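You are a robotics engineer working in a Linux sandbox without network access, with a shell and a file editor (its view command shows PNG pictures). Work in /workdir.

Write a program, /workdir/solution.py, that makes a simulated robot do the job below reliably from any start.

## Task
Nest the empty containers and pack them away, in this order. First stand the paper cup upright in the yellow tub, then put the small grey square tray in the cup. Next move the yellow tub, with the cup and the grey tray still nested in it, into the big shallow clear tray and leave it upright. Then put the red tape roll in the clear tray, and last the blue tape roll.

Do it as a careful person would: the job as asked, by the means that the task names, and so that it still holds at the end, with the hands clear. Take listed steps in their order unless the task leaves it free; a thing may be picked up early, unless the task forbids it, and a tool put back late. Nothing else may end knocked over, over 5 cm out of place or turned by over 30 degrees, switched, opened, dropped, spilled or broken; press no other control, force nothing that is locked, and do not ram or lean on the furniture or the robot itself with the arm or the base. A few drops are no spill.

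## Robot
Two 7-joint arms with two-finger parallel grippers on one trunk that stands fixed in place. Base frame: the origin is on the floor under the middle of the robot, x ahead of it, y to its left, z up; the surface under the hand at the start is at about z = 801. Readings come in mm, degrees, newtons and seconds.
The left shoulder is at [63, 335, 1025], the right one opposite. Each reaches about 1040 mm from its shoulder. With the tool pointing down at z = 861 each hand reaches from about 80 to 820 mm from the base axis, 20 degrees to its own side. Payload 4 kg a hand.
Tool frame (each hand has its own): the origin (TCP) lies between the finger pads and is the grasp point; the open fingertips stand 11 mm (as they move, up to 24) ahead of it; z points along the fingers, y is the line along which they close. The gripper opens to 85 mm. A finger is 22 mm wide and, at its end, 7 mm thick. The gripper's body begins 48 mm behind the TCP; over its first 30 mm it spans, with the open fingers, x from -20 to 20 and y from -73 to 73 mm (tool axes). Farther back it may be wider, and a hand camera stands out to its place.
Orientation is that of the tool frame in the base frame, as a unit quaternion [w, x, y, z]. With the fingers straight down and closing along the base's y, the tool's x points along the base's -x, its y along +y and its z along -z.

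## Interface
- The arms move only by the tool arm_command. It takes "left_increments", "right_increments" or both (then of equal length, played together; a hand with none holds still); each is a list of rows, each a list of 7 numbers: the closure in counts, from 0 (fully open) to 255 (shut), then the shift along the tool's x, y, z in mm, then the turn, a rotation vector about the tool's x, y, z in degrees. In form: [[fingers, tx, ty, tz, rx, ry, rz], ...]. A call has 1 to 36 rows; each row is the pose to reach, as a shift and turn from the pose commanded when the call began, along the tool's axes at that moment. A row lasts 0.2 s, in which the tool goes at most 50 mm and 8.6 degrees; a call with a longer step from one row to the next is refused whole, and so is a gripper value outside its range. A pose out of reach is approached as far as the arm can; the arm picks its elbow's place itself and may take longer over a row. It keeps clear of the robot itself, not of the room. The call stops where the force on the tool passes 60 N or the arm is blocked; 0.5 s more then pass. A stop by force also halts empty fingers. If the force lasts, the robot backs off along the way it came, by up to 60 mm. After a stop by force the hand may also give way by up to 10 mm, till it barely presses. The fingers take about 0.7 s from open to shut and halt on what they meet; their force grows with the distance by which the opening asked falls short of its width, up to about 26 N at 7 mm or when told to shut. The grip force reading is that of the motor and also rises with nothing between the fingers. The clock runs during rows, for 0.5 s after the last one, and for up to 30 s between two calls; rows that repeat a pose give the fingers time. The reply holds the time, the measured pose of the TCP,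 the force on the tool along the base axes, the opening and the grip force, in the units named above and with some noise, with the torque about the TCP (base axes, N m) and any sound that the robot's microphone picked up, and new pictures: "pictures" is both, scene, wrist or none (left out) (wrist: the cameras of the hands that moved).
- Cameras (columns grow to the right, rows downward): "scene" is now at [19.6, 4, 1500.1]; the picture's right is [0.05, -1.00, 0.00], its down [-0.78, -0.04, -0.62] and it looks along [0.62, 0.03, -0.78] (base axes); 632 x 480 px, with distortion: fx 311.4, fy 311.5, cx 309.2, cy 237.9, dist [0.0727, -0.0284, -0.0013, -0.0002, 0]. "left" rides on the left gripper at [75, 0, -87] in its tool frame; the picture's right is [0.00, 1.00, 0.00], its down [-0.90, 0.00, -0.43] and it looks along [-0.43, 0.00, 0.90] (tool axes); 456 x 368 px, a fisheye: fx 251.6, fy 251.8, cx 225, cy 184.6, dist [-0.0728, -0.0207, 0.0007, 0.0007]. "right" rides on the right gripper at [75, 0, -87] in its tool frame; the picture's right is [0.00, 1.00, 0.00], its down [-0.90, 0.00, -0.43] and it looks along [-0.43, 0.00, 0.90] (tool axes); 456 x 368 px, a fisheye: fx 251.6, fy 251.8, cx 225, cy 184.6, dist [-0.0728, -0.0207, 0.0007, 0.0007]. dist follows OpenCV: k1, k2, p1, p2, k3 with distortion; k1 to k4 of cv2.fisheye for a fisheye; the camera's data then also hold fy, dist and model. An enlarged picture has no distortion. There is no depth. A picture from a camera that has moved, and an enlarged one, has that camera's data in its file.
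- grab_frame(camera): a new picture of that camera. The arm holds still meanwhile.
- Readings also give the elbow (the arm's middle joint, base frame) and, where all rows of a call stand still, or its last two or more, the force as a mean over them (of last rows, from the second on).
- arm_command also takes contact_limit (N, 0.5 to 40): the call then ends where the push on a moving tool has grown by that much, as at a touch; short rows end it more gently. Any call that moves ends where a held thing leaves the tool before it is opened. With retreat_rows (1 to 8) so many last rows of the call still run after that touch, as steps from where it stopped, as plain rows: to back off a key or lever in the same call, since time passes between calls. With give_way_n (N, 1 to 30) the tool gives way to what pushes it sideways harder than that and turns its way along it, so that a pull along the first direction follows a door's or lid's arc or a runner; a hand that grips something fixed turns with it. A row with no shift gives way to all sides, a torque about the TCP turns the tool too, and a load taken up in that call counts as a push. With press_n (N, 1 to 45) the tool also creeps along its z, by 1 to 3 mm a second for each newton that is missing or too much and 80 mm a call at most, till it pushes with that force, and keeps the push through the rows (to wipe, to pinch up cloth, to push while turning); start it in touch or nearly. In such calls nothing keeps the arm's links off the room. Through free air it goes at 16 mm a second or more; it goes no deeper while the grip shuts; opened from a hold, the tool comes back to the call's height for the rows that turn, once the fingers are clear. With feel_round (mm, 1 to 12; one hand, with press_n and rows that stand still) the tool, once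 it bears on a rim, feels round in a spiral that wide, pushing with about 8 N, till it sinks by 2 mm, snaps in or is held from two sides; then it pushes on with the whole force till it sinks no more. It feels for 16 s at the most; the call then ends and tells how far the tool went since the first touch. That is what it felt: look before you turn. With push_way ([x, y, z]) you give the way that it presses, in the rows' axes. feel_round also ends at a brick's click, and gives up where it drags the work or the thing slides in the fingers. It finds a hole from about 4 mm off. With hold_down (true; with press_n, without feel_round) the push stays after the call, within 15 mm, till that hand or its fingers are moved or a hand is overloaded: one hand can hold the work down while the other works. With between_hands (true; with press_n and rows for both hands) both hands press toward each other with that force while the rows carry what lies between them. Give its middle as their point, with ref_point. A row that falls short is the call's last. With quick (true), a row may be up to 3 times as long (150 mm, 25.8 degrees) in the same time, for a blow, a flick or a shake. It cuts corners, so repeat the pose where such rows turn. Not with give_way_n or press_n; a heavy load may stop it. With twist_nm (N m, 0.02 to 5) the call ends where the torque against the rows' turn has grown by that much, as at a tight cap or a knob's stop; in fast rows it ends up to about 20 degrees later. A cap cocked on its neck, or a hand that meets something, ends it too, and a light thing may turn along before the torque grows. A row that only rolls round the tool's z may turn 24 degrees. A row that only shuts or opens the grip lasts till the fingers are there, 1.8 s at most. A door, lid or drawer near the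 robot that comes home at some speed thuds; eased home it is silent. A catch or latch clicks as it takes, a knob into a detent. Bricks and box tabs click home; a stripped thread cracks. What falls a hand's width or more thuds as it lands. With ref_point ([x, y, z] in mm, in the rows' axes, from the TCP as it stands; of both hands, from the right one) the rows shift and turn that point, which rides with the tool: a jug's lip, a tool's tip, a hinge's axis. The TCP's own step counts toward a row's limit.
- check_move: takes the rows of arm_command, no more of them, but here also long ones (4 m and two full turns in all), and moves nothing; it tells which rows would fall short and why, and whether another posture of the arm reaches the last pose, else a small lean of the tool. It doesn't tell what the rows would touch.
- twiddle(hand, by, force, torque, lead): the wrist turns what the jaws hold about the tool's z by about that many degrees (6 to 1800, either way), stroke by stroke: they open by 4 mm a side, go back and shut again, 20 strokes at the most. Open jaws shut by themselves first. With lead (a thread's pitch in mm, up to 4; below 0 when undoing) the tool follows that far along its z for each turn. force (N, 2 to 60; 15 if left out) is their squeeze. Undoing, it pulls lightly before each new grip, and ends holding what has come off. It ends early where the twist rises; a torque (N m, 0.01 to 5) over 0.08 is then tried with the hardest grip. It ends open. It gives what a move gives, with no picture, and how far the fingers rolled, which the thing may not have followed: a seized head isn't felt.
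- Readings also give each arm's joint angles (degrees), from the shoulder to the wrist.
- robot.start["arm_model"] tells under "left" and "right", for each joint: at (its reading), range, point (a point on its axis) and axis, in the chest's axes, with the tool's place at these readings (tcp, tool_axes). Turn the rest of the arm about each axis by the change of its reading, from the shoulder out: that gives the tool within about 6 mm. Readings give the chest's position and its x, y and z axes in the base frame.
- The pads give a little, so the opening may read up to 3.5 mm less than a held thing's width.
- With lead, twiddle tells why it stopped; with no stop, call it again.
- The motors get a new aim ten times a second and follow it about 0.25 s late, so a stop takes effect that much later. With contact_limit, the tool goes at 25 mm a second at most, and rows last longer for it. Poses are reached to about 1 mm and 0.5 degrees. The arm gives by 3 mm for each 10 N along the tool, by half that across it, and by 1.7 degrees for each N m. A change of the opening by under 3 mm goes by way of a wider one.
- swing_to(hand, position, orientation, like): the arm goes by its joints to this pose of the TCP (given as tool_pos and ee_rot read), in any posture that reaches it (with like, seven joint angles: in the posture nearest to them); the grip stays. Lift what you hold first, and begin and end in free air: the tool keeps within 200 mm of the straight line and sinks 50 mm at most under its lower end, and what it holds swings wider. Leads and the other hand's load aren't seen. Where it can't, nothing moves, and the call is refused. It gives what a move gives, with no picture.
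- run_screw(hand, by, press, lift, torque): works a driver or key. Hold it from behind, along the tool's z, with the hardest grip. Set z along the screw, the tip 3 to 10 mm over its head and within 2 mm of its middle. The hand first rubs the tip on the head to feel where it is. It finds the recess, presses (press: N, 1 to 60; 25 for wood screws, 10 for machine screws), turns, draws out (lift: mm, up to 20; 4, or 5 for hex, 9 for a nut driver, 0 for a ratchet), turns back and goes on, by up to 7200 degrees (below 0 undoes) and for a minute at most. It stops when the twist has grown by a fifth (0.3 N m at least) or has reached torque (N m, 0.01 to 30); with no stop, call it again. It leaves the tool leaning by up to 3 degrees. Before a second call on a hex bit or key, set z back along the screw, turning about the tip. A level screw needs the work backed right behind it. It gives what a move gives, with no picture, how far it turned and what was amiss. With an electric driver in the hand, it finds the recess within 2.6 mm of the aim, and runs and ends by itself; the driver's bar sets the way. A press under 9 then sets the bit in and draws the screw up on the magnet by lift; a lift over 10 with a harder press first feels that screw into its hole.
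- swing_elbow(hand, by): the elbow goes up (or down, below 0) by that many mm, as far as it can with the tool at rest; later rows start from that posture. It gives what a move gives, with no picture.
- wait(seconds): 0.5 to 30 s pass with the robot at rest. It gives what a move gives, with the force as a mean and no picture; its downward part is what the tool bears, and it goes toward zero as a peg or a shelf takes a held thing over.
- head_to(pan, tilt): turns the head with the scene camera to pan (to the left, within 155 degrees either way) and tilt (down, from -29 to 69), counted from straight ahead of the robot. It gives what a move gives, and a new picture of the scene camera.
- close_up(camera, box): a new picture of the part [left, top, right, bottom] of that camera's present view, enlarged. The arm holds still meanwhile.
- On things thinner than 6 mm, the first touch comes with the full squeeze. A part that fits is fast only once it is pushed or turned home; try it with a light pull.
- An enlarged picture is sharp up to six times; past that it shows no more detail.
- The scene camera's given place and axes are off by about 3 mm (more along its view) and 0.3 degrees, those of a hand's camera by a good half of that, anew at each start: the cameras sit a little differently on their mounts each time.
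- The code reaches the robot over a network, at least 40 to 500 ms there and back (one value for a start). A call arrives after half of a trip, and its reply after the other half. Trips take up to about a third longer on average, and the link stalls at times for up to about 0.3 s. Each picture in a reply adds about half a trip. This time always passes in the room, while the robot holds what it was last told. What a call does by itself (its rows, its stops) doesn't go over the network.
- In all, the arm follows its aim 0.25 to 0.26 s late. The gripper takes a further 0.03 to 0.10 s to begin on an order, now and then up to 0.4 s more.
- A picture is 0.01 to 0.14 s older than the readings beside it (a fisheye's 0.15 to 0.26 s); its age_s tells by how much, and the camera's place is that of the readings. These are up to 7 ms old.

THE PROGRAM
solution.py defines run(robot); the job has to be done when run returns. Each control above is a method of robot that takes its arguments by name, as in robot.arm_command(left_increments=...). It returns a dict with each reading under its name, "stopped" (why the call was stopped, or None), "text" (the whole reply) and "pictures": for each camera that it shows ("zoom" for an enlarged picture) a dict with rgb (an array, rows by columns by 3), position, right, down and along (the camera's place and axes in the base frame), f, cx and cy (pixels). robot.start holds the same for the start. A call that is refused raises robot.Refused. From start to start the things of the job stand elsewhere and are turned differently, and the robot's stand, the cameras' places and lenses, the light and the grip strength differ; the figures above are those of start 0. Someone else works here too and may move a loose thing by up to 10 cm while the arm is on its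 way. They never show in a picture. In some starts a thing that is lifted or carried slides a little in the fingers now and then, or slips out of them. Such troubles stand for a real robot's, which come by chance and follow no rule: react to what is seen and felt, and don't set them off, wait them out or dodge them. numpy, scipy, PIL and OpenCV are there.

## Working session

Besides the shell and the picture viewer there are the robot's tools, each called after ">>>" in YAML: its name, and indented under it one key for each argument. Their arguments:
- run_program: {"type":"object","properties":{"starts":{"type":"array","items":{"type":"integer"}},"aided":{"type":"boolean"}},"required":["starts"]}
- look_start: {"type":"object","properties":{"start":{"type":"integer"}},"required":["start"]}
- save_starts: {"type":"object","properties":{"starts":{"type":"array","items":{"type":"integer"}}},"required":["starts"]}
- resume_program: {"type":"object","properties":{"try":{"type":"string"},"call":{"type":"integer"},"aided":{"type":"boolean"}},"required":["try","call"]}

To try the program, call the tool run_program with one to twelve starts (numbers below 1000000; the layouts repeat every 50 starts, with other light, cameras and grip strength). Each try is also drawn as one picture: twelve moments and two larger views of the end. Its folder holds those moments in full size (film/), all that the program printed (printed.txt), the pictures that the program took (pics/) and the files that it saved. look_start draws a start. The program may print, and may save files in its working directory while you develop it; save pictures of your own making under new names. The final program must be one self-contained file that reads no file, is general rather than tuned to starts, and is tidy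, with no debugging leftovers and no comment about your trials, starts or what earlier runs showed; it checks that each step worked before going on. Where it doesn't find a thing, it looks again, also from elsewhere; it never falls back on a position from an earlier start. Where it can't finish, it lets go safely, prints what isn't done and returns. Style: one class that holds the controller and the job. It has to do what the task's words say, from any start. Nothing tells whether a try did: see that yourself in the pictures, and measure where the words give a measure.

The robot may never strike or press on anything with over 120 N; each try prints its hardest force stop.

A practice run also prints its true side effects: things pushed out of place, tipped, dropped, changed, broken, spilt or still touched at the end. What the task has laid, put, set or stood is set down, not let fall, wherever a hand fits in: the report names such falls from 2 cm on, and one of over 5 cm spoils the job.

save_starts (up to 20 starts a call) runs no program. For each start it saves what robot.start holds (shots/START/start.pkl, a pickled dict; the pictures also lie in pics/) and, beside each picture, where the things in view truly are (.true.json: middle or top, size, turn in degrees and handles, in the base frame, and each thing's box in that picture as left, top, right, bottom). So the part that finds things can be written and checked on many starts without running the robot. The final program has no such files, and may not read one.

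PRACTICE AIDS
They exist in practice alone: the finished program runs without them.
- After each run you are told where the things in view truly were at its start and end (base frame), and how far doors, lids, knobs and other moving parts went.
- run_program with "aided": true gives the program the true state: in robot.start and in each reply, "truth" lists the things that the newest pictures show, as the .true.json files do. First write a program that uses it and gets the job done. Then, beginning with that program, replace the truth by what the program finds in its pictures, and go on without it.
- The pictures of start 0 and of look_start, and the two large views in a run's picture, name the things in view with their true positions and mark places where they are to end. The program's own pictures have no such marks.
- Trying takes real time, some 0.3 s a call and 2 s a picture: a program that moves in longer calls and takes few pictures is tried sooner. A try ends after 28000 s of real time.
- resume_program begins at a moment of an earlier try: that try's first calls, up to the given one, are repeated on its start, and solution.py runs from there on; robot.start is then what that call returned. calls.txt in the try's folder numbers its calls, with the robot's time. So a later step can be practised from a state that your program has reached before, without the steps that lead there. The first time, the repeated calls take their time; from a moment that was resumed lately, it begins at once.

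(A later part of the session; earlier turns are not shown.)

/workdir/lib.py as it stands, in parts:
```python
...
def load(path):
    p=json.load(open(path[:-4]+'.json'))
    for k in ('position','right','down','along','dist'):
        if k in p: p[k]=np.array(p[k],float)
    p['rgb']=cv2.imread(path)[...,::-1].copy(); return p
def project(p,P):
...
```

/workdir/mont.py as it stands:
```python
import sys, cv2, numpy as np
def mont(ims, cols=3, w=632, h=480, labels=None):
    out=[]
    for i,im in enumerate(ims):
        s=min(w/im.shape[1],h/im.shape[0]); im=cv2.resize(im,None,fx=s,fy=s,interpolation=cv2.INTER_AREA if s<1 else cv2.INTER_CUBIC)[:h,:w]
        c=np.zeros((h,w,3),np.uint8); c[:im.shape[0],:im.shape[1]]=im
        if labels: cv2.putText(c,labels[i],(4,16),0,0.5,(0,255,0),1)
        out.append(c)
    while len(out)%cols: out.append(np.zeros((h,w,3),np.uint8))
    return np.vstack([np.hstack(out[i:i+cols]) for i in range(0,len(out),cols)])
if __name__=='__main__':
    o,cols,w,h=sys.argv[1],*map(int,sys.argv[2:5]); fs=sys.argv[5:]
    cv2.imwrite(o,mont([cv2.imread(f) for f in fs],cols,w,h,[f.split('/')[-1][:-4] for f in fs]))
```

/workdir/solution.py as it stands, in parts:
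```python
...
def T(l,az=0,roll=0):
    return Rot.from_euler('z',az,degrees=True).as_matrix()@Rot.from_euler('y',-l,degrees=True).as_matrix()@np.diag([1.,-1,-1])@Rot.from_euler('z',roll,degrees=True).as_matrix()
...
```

View /workdir/tmp/a.png

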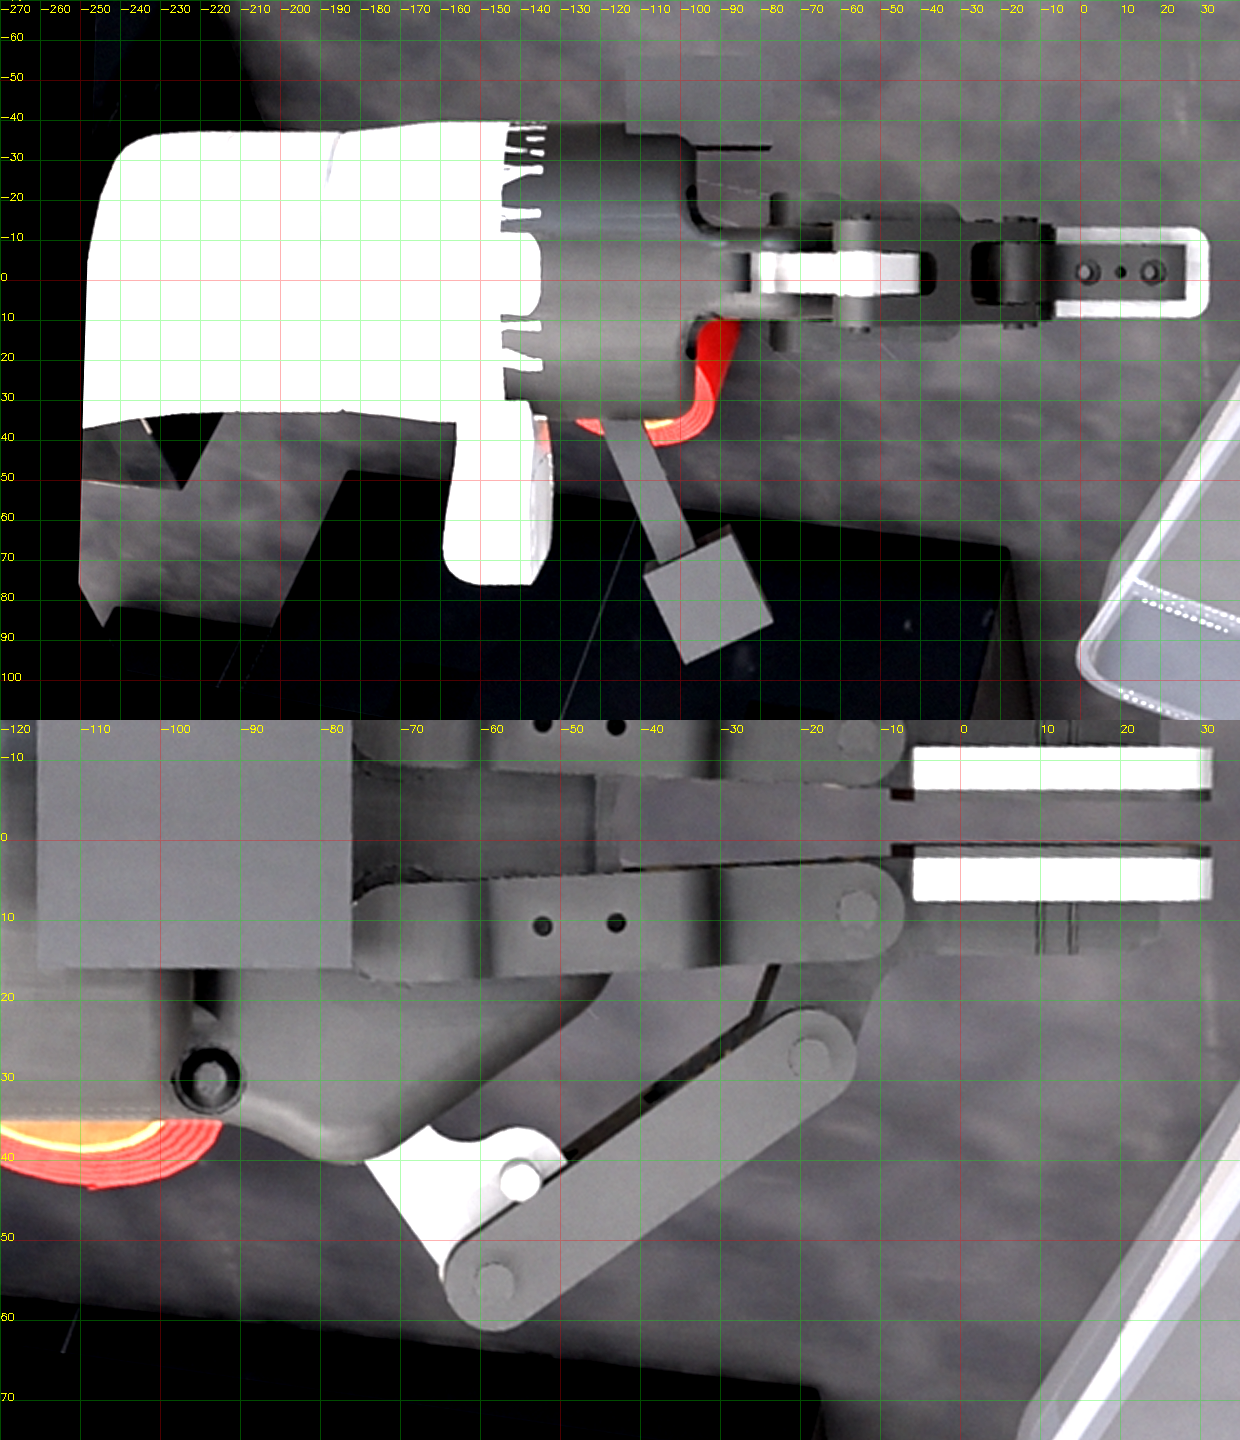

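```bash
cd /workdir && cat > tmp/ik.py <<'EOF'
import sys,re; sys.path.insert(0,'/workdir')
from lib import *
np.set_printoptions(precision=1,suppress=True,linewidth=200)
M=pickle.load(open('shots/0/start.pkl','rb'))['arm_model']
def fk(h,q):
    m=M[h]; R=np.eye(3); t=np.array([0,0,1024.9]); pts=[];axs=[]
    for i in range(7):
        p=np.array(m['point'][i]); a=np.array(m['axis'][i]); pts.append(R@p+t); axs.append(R@a)
        Ri=Rot.from_rotvec(a*np.radians(q[i]-m['at'][i])).as_matrix(); t=t+R@(p-Ri@p); R=R@Ri
    return R@m['tcp']+t, R@np.array(m['tool_axes']).T, np.array(pts), np.array(axs)
def sim(h,q0,q1,W=np.ones(7)):
    p0,R0,_,_=fk(h,q0); p1,R1,_,_=fk(h,q1); q=np.array(q0,float); w=Rot.from_matrix(R0.T@R1).as_rotvec()
    for s in list(np.linspace(0,1,40))+[1,1]:
        p,R,pts,ax=fk(h,q); e=np.r_[(p0+s*(p1-p0)-p)/1000,Rot.from_matrix(R0@Rot.from_rotvec(w*s).as_matrix()@R.T).as_rotvec()]
        J=np.vstack([np.cross(ax,(p-pts)/1000).T,ax.T])*W
        q+=np.degrees(W*(J.T@np.linalg.solve(J@J.T+1e-5*np.eye(6),e)))
    return q,fk(h,q)[2][3]
last={h:M[h]['at'] for h in M}
for l in open('runs/004_start0/printed.txt'):
    m=re.match(r'(left|right).* q (\[.*?\]) el (\[.*?\])',l)
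    if m:
        h=m[1]; q=eval(m[2]); s,e=sim(h,last[h],q)
        if np.abs(np.array(q)-last[h]).max()>3: print(h,np.array(q),'pred',s,'elbow',m[3],e)
        last[h]=q
EOF
python3 tmp/ik.py
cat > tmp/rect.py <<'EOF'
import sys; sys.path.insert(0,'/workdir')
from lib import *
from mont import mont
ims=[]
for i in range(20):
    p=pickle.load(open(f'shots/{i}/start.pkl','rb'))['pictures']['scene']
    yy,xx=np.meshgrid(np.arange(800,-750,-4.),np.arange(1350,100,-4.))
    uv=project(p,np.stack([xx,yy,xx*0+801],-1)).astype(np.float32)
    im=cv2.remap(p['rgb'][...,::-1].copy(),uv,None,cv2.INTER_LINEAR)
    cv2.line(im,((800+330)//4,0),((800+330)//4,400),(0,255,0),1)
    ims.append(np.clip(im*1.4,0,255).astype(np.uint8))
cv2.imwrite('tmp/a.png',mont(ims,5,388,313,[str(i) for i in range(20)]))
EOF
python3 tmp/rect.py
```

```text
left [12.8  3.1 18.2 84.4 -1.3 92.6 95.3] pred [14.   3.1 19.5 84.4 -1.4 92.6 95.4] elbow [87.9, 330.2, 1448.1] [  85.4  329.5 1444.9]
left [15.3  3.4 20.  84.1 -0.8 92.9  4.5] pred [16.5  3.4 21.3 84.1 -0.9 92.9  4.6] elbow [87.1, 326.0, 1444.8] [  87.7  327.8 1444.7]
right [25.6 -4.7  8.4 91.8  0.7 92.8 72.6] pred [27.1 -4.8  9.7 91.8  0.8 92.8 72.4] elbow [30.6, -345.3, 1445.6] [  32.4 -350.2 1444.3]
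right [ 19.3  -4.4   2.9  91.7   0.   92.8 -16.1] pred [ 20.3  -4.4   3.8  91.7   0.1  92.8 -16.2] elbow [31.7, -342.9, 1445.1] [  31.8 -346.2 1444.4]
right [17.2 17.3  8.4 94.7 -3.  68.2 -8. ] pred [15.2 17.3  5.7 94.6 -2.2 68.2 -8.9] elbow [182.5, -293.2, 1424.8] [ 182.8 -302.2 1426.5]
right [ 14.5  13.1   3.6 135.   -2.    1.6   0.8] pred [ 14.4  13.1   3.5 135.   -1.4   1.6   0.2] elbow [155.6, -310.8, 1434.5] [ 154.1 -311.3 1434.6]
right [ -7.9  17.1 -23.4 145.  -20.7 -23.7  20. ] pred [ 12.9  15.2   1.9 145.7  -1.3 -22.1  -0. ] elbow [177.1, -352.5, 1425.1] [ 169.  -310.4 1430.9]
right [-11.   -1.9 -22.2 138.  -16.6  -1.3  15.3] pred [-10.5  -1.9 -21.7 138.  -17.7  -1.3  16.4] elbow [42.5, -331.8, 1446.2] [  42.8 -332.7 1445.4]
right [ 29.9  26.4  25.2 101.4 -49.4  13.3  43.1] pred [ -12.4   30.3  -36.2   99.8 -111.3  -20.3  118.4] elbow [227.9, -242.2, 1400.8] [ 262.9 -381.3 1390.1]
right [ 26.2  56.9  35.1  55.4 -47.4  32.2  24.4] pred [ 26.2  56.9  35.2  55.4 -47.5  32.2  24.4] elbow [383.1, -177.2, 1251.3] [ 381.  -179.2 1251.6]
right [ 17.3  77.4  41.2   2.3 -43.9  55.7   4.5] pred [ 17.5  77.2  40.7   2.9 -43.6  55.4   4.8] elbow [454.6, -214.5, 1112.1] [ 454.4 -213.2 1114.1]
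right [105.8  33.9  66.4 107.8 -23.3  17.6 -15.1] pred [108.4  37.6  72.9 107.9 -38.9  20.5  -1.1] elbow [3.8, -99.1, 1369.6] [ -13.3  -79.  1354.8]
right [  2.8  30.1 -40.  102.3 -31.4  23.9  72.2] pred [ -3.1  33.7 -50.4 102.1 -14.3  21.4  57.4] elbow [265.6, -327.2, 1388.5] [ 288.3 -350.2 1377.9]
right [-11.3  42.6 -71.5 101.9  35.3  24.4  13.9] pred [  4.3  27.9 -39.1 102.4 -30.5  23.7  71.1] elbow [333.7, -394.5, 1339.0] [ 253.5 -322.2 1398.6]
right [ 34.9  43.8 -29.1  54.4  19.8  86.  -58.6] pred [ 34.2  44.2 -31.1  54.4  21.2  86.3 -59.4] elbow [298.1, -169.2, 1332.3] [ 304.1 -171.9 1329.1]
right [ -9.8  -4.5 -23.   91.7  -2.   92.3 -13.3] pred [ -9.5  -4.5 -22.7  91.7  -2.   92.3 -13.3] elbow [23.2, -328.0, 1441.9] [  24.1 -329.9 1444.2]
left [  4.9  18.9  19.7 121.1 -81.4  84.6  97.3] pred [  6.1  19.   21.2 121.1 -81.5  85.1  97.4] elbow [195.8, 322.3, 1423.9] [ 199.   320.9 1422. ]
left [  6.9  19.7  22.5 121.4 -81.8  86.3   7.6] pred [  6.7  19.7  22.3 121.4 -81.8  86.2   7.6] elbow [206.3, 320.7, 1420.0] [ 203.6  318.9 1420.2]
```

View /workdir/tmp/a.png

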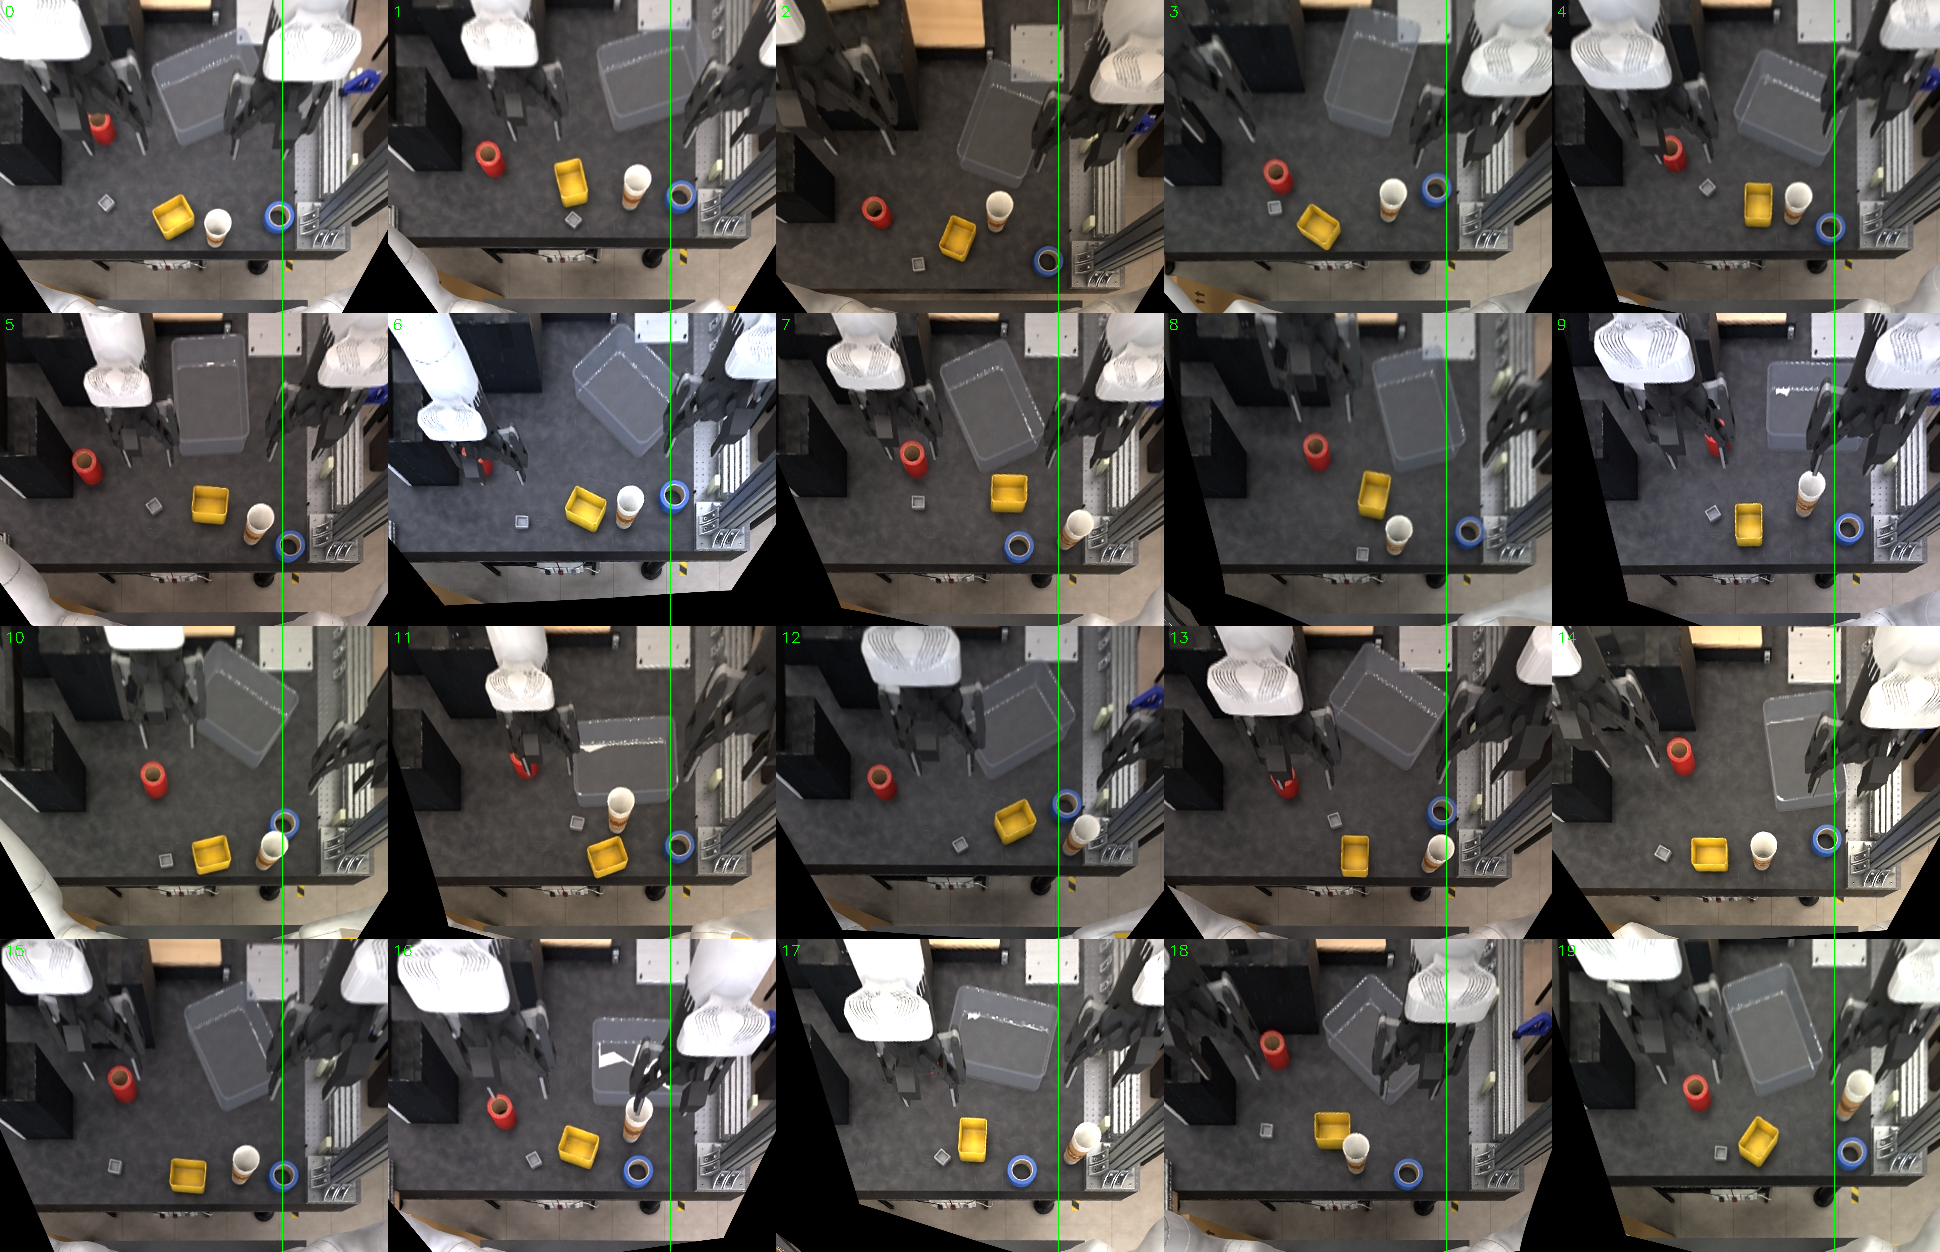

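```bash
cd /workdir && cat > tmp/opt.py <<'EOF'
import sys; sys.path.insert(0,'/workdir')
from lib import *
import itertools
def seg(a,b,n,r): return np.c_[np.linspace(a,b,n),np.full(n,r)]
def grip(w):
    zt=24.3;h=w/2;S=[]
    for x in(-1,1):
        S+=[seg((11*x,h+7,zt),(11*x,h+7,zt-37),10,0),seg((7*x,h+13.3,zt-8),(7*x,h+13.3,zt-40),12,0),seg((7*x,h+14,zt-38),(7*x,h+28,zt-45),8,0),
            seg((8*x,h+26.5,zt-50),(8*x,57.5,-64.5),25,6.5),seg((12*x,h+8,zt-44),(12*x,13,-78),10,7)]
    S=np.vstack(S); return np.vstack([S,S*[1,-1,1,1]])
def cup(P):
    r=np.hypot(P[...,0],P[...,1]); z=P[...,2]; d=np.maximum((42+np.minimum(z,0)*14.5/104)-r,r-45)
    return np.where((d>0)&(z>0),np.hypot(d,z),np.maximum(d,z))
for half,other in((23,25),(25,23)):
  for lean in (0,15,30):
    for tilt in (0,10,15,20,25,30,40):
        # tray frame: centre origin; wall at y=-(half-2.5)
        Rt=Rot.from_euler('y',-lean,degrees=True).as_matrix()@np.diag([1.,-1,-1]); d=10-11*np.sin(np.radians(lean))
        best=None
        for tl in np.unique([0,lean/2,lean]):
          for sx in (0,6):
            tcp=np.array([sx,-(half-2.5),8-d])-24.3*Rt[:,2]
            G=grip(10); Gp=G[:,:3]@Rt.T+tcp
            C=np.array(list(itertools.product((-other,other),(-half,half),(-8,8))))
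            R=Rot.from_euler('x',-tilt,degrees=True).as_matrix()@Rot.from_euler('y',tl,degrees=True).as_matrix()
            g=np.array(list(itertools.product(np.arange(-6,7,1.5),np.arange(-8,12,.5),np.arange(-60,-15,1.))))
            cg=(cup(Gp@R.T+g[:,None])-G[:,3]).min(1); ct=cup(C@R.T+g[:,None]).min(1)
            ok=(cg>0.5)&(ct>0)
            if ok.any():
                i=np.argmin(np.where(ok,g[:,2],0)); 
                if best is None or g[i,2]<best[0][2]: best=(g[i],tl,sx,cg[i].round(1),ct[i].round(1),g[ct>0,2].min())
        print(half,lean,tilt,best)
EOF
python3 tmp/opt.py
```

```text
23 0 0 (array([  0. ,   2.5, -37. ]), np.float64(0.0), 0, np.float64(0.7), np.float64(0.0), np.float64(-49.0))
23 0 10 (array([  0.,   1., -46.]), np.float64(0.0), 0, np.float64(0.5), np.float64(0.5), np.float64(-51.0))
23 0 15 (array([  0.,   0., -49.]), np.float64(0.0), 0, np.float64(0.8), np.float64(0.1), np.float64(-50.0))
23 0 20 (array([  0. ,  -1.5, -43. ]), np.float64(0.0), 0, np.float64(1.5), np.float64(0.1), np.float64(-50.0))
23 0 25 (array([  0.,  -3., -38.]), np.float64(0.0), 0, np.float64(1.4), np.float64(0.1), np.float64(-51.0))
23 0 30 (array([  0. ,  -4.5, -34. ]), np.float64(0.0), 0, np.float64(0.7), np.float64(0.0), np.float64(-52.0))
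23 0 40 (array([  0.,  -8., -25.]), np.float64(0.0), 0, np.float64(0.8), np.float64(0.1), np.float64(-57.0))
23 15 0 (array([  0.,   2., -37.]), np.float64(15.0), 0, np.float64(0.6), np.float64(0.4), np.float64(-49.0))
23 15 10 (array([  0.,   1., -48.]), np.float64(0.0), 6, np.float64(0.5), np.float64(0.2), np.float64(-51.0))
23 15 15 (array([  0.,   0., -48.]), np.float64(7.5), 0, np.float64(1.0), np.float64(0.1), np.float64(-48.0))
23 15 20 (array([ -1.5,  -1.5, -46. ]), np.float64(15.0), 0, np.float64(0.5), np.float64(0.1), np.float64(-48.0))
23 15 25 (array([ -1.5,  -2.5, -40. ]), np.float64(15.0), 0, np.float64(0.9), np.float64(0.1), np.float64(-48.0))
23 15 30 (array([ -3. ,  -4.5, -35. ]), np.float64(15.0), 0, np.float64(1.1), np.float64(0.1), np.float64(-50.0))
23 15 40 (array([ -4.5,  -7.5, -26. ]), np.float64(15.0), 0, np.float64(0.9), np.float64(0.1), np.float64(-51.0))
23 30 0 (array([ -1.5,   2. , -39. ]), np.float64(30.0), 0, np.float64(0.6), np.float64(0.4), np.float64(-51.0))
23 30 10 (array([  0. ,   0.5, -48. ]), np.float64(30.0), 0, np.float64(0.9), np.float64(0.1), np.float64(-49.0))
23 30 15 (array([  0.,   0., -50.]), np.float64(30.0), 0, np.float64(2.2), np.float64(0.1), np.float64(-50.0))
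23 30 20 (array([ -1.5,  -1.5, -47. ]), np.float64(30.0), 0, np.float64(1.1), np.float64(0.1), np.float64(-49.0))
23 30 25 (array([ -3. ,  -2.5, -41. ]), np.float64(30.0), 0, np.float64(1.2), np.float64(0.3), np.float64(-48.0))
23 30 30 (array([ -4.5,  -4. , -36. ]), np.float64(30.0), 0, np.float64(1.2), np.float64(0.1), np.float64(-48.0))
23 30 40 (array([ -6. ,  11.5, -30. ]), np.float64(30.0), 0, np.float64(0.6), np.float64(0.5), np.float64(-53.0))
25 0 0 (array([  0. ,   3.5, -30. ]), np.float64(0.0), 0, np.float64(0.7), np.float64(0.1), np.float64(-49.0))
25 0 10 (array([  0. ,   2.5, -41. ]), np.float64(0.0), 0, np.float64(0.8), np.float64(0.1), np.float64(-51.0))
25 0 15 (array([  0.,   1., -44.]), np.float64(0.0), 0, np.float64(0.6), np.float64(0.4), np.float64(-49.0))
25 0 20 (array([  0.,  -1., -45.]), np.float64(0.0), 0, np.float64(0.5), np.float64(0.2), np.float64(-50.0))
25 0 25 (array([  0. ,  -2.5, -40. ]), np.float64(0.0), 0, np.float64(1.1), np.float64(0.2), np.float64(-51.0))
25 0 30 (array([ -1.5,  -3. , -35. ]), np.float64(0.0), 0, np.float64(0.7), np.float64(0.2), np.float64(-53.0))
25 0 40 (array([ -3. ,  -5.5, -26. ]), np.float64(0.0), 0, np.float64(0.6), np.float64(0.2), np.float64(-60.0))
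25 15 0 (array([  0.,   3., -30.]), np.float64(15.0), 0, np.float64(0.6), np.float64(0.5), np.float64(-49.0))
25 15 10 (array([  0.,   2., -43.]), np.float64(0.0), 6, np.float64(0.5), np.float64(0.2), np.float64(-51.0))
25 15 15 (array([  0. ,   0.5, -47. ]), np.float64(0.0), 6, np.float64(0.6), np.float64(0.4), np.float64(-49.0))
25 15 20 (array([ -1.5,  -1. , -47. ]), np.float64(15.0), 0, np.float64(1.1), np.float64(0.2), np.float64(-48.0))
25 15 25 (array([ -1.5,  -2. , -42. ]), np.float64(15.0), 0, np.float64(0.6), np.float64(0.2), np.float64(-49.0))
25 15 30 (array([ -3.,  -4., -37.]), np.float64(15.0), 0, np.float64(0.8), np.float64(0.2), np.float64(-50.0))
25 15 40 (array([ -4.5,  -7.5, -28. ]), np.float64(15.0), 0, np.float64(0.7), np.float64(0.1), np.float64(-53.0))
25 30 0 (array([ -1.5,   3. , -32. ]), np.float64(30.0), 0, np.float64(0.6), np.float64(0.4), np.float64(-50.0))
25 30 10 (array([  0. ,   1.5, -42. ]), np.float64(30.0), 0, np.float64(0.9), np.float64(0.1), np.float64(-50.0))
25 30 15 (array([  0.,   0., -49.]), np.float64(30.0), 0, np.float64(0.5), np.float64(0.0), np.float64(-50.0))
25 30 20 (array([  0.,   0., -48.]), np.float64(30.0), 0, np.float64(0.8), np.float64(0.1), np.float64(-48.0))
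25 30 25 (array([ -1.5,  -1.5, -43. ]), np.float64(30.0), 0, np.float64(0.8), np.float64(0.1), np.float64(-48.0))
25 30 30 (array([ -4.5,  -3.5, -38. ]), np.float64(30.0), 0, np.float64(0.9), np.float64(0.0), np.float64(-49.0))
25 30 40 (array([ -6.,  -6., -28.]), np.float64(30.0), 0, np.float64(1.5), np.float64(0.1), np.float64(-50.0))
```

```bash
cd /workdir && cat > solution.py <<'EOF'
import numpy as np, cv2, pickle, time, os
from scipy.spatial.transform import Rotation as Rot
np.set_printoptions(precision=1,suppress=True,linewidth=200)
def F(x=0,y=0,z=0,yaw=0,pitch=0,roll=0):
    T=np.eye(4); T[:3,:3]=Rot.from_euler('ZYX',[yaw,pitch,roll],degrees=True).as_matrix(); T[:3,3]=x,y,z; return T
def pose(r,h):
    q=r[h+'_ee_rot']; T=F(*r[h+'_tool_pos']); T[:3,:3]=Rot.from_quat([q[1],q[2],q[3],q[0]]).as_matrix(); return T
def pinch(x,y,h,lean,d,slope=0):
    l=np.radians(lean)
    return F(x,y,h,roll=slope)@F((d+11*np.sin(l))*np.tan(l)/2,0,-d,pitch=-lean,roll=180)@F(z=-24)
def run(robot):
    s=robot.start; cmd={h:pose(s,h) for h in('left','right')}; W={'left':85,'right':85}; st={}
    def mv(h,T,w=None,tag='',step=45,**k):
        if w is not None: W[h]=w
        D=np.linalg.inv(cmd[h])@T; t=D[:3,3]; v=np.degrees(Rot.from_matrix(D[:3,:3]).as_rotvec()); g=255-3*W[h]
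        n=int(max(np.linalg.norm(t)/step,np.linalg.norm(v)/8))+1
        r=robot.arm_command(**{h+'_increments':[[g]+list(t*i/n)+list(v*i/n) for i in range(1,n+1)]},**k)
        M=pose(r,h); cmd[h]=M if r['stopped'] else T
        print(tag,h,M[:3,3],'err',M[:3,3]-T[:3,3],np.degrees(Rot.from_matrix(T[:3,:3].T@M[:3,:3]).magnitude()).round(1),'el',r[h+'_elbow'],'w',r[h+'_gripper_width'],r[h+'_grasp_force'],'F',r[h+'_ft_force'],r['stopped'],r['time_s'],{k:v for k,v in r.items() if k not in s and 'joints allow' not in k})
        if 'pictures' in k:
            for t in r['truth']:
                if 'centre' in t and (t['name'] not in st or st[t['name']]!=t): print('      ',t); st[t['name']]=t
        return r
    def elbow(h):
        r=robot.swing_elbow(hand=h,by=100); print('elbow',r[h+'_elbow'],r['stopped'],r['time_s'],pose(r,h)[:3,3]-cmd[h][:3,3],{k:v for k,v in r.items() if k not in s})
    def transfer(h,A,B,G,wo,wr,H,lim=3):
        mv(h,F(z=130)@A@G,wo,'above'); elbow(h); mv(h,F(z=50)@A@G,tag='hover',pictures='both')
        mv(h,A@G,tag='down',contact_limit=4); mv(h,A@G,0,'close',pictures='wrist'); mv(h,F(z=H)@A@G,tag='lift',step=25,pictures='both')
        B2=B.copy(); B2[2,3]=A[2,3]+H
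        mv(h,B2@G,tag='carry',step=30,pictures='both'); mv(h,F(z=40)@B@G,step=20); mv(h,F(z=-8)@B@G,tag='set',contact_limit=lim,step=3,pictures='both')
        mv(h,cmd[h],wr,'open',pictures='wrist'); mv(h,F(z=110)@cmd[h],tag='up',step=20,pictures='both')
    park={'left':F(350,450,1180,roll=180),'right':F(240,-300,1200,roll=180)}
    mv('left',park['left']@F(yaw=90)); mv('left',park['left']); mv('right',park['right']@F(yaw=-90)); mv('right',park['right'],pictures='both')
    transfer('right',F(391,-54,801,40),F(460,106,805,45),pinch(0,-42,112,0,22,7),40,20,75)
    mv('right',park['right'])
    transfer('left',F(532,377,801,-46),F(460,106,917-49,-30,roll=-15)@F(z=-8),pinch(0,-20.3,16,0,10),25,10,150,2)
    tray=F(946,-34,805,113)
    transfer('left',F(460,106,801,-61),tray@F(112,42,0,-90),pinch(-38,-48.5,55,35,17),20,18,85)
    transfer('left',F(820,390,801,5),tray@F(0,62,0,-150),pinch(0,-35,48,45,14),45,35,85)
    mv('left',park['left'])
    transfer('right',F(472,-302,801,10),tray@F(-110,40,0,-103),pinch(0,46,25,30,13),45,35,85)
    mv('right',park['right'],pictures='both')
EOF
```

```text
(no output)
```

>>> run_program:
  starts: [0]
  aided: true

```text
start 0: the program ran to its end; ended at 162 s after 62 calls; force stops 0; side effects: none; picture: runs/005_start0/film.png
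truly, at the start (base frame, mm): paper cup middle [391.0, -54.0, 858.0], turned 94.0 degrees; count tub top [460.0, 106.0, 805.0], turned -61.0 degrees; bracket tray middle [532.0, 377.0, 809.0], turned 44.0 degrees; yellow parts tub middle [460.0, 106.0, 829.0], turned -61.0 degrees; tub tray top [946.0, -34.0, 805.0], turned 113.0 degrees; tape roll middle [820.0, 390.0, 825.0], turned 71.0 degrees; clear top tray middle [946.0, -34.0, 832.0], turned 113.0 degrees; masking tape middle [472.0, -302.0, 814.0], turned 129.0 degrees
truly, at the end (base frame, mm): paper cup middle [1020.0, -147.0, 866.0], turned -163.0 degrees; count tub top [993.0, -151.0, 809.0], turned 27.0 degrees; bracket tray middle [1020.0, -147.0, 873.0], turned 158.0 degrees; yellow parts tub middle [993.0, -151.0, 833.0], turned 27.0 degrees; tub tray top [946.0, -34.0, 805.0], turned 113.0 degrees; tape roll middle [917.0, -43.0, 848.0], turned 76.0 degrees; clear top tray middle [946.0, -34.0, 832.0], turned 113.0 degrees; masking tape middle [924.0, -147.0, 856.0], turned 107.0 degrees
 [90.0, 88.0, 112.0], 'yaw': -163.0, 'tilt': 0, 'foot_top_z': [809.0, 922.0]}
       {'name': 'bracket tray', 'centre': [1019.0, -147.0, 873.0], 'size': [46.0, 50.0, 16.0], 'yaw': 158.0, 'tilt': 14, 'foot_top_z': [859.0, 886.0]}
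       {'name': 'yellow parts tub', 'centre': [992.0, -151.0, 833.0], 'size': [130.0, 100.0, 55.0], 'yaw': 27.0, 'tilt': 0, 'foot_top_z': [805.0, 860.0]}
       {'name': 'tape roll', 'centre': [917.0, -52.0, 848.0], 'size': [90.0, 86.0, 48.0], 'yaw': 71.0, 'tilt': 90, 'foot_top_z': [805.0, 891.0]}
       {'name': 'masking tape', 'centre': [925.0, -158.0, 873.0], 'size': [112.0, 112.0, 25.0], 'yaw': 130.0, 'tilt': 3, 'foot_top_z': [856.0, 889.0]}
open right [ 910.3 -114.6  887.6] err [ 0.  -0.3 -0.4] 0.0 el [448.9, -226.2, 1154.1] w 35.7 0.0 F [0.7, 0.4, -1.0] None 153.3 {'left_mean force': [0.08, -0.06, 0.11], 'right_mean force': [-0.03, -0.24, 0.33]}
       {'name': 'paper cup', 'centre': [1020.0, -147.0, 866.0], 'size': [90.0, 88.0, 112.0], 'yaw': -163.0, 'tilt': 0, 'foot_top_z': [809.0, 922.0]}
       {'name': 'bracket tray', 'centre': [1019.0, -147.0, 873.0], 'size': [46.0, 50.0, 16.0], 'yaw': 158.0, 'tilt': 13, 'foot_top_z': [860.0, 886.0]}
       {'name': 'yellow parts tub', 'centre': [993.0, -151.0, 833.0], 'size': [130.0, 100.0, 55.0], 'yaw': 27.0, 'tilt': 0, 'foot_top_z': [805.0, 860.0]}
       {'name': 'tape roll', 'centre': [916.0, -45.0, 848.0], 'size': [90.0, 86.0, 48.0], 'yaw': 71.0, 'tilt': 90, 'foot_top_z': [805.0, 891.0]}
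       {'name': 'masking tape', 'centre': [915.0, -149.0, 854.0], 'size': [112.0, 112.0, 25.0], 'yaw': 115.0, 'tilt': 45, 'foot_top_z': [789.0, 918.0]}
up right [ 909.5 -114.6  940.4] err [ -0.8  -0.3 -57.6] 0.1 el [454.5, -231.3, 1130.0] w 35.7 0.1 F [0.6, 0.2, 0.7] None 155.6 {'right hand out of reach, approached as far as the arm can': 'row 4 (row 4: joint 4 at its end (1 is at the shoulder); short by 20.0 mm and 0.0 degrees)'}
       {'name': 'bracket tray', 'centre': [1020.0, -147.0, 873.0], 'size': [46.0, 50.0, 16.0], 'yaw': 158.0, 'tilt': 13, 'foot_top_z': [860.0, 886.0]}
       {'name': 'tape roll', 'centre': [917.0, -43.0, 848.0], 'size': [90.0, 86.0, 48.0], 'yaw': 76.0, 'tilt': 90, 'foot_top_z': [805.0, 891.0]}
       {'name': 'masking tape', 'centre': [924.0, -147.0, 856.0], 'size': [112.0, 112.0, 25.0], 'yaw': 107.0, 'tilt': 50, 'foot_top_z': [788.0, 924.0]}
 right [ 237.9 -303.6 1140.4] err [ -2.1  -3.6 -59.6] 0.5 el [-69.9, -373.8, 1423.1] w 35.7 0.1 F [-0.6, 0.4, 0.4] None 161.2 {}
```

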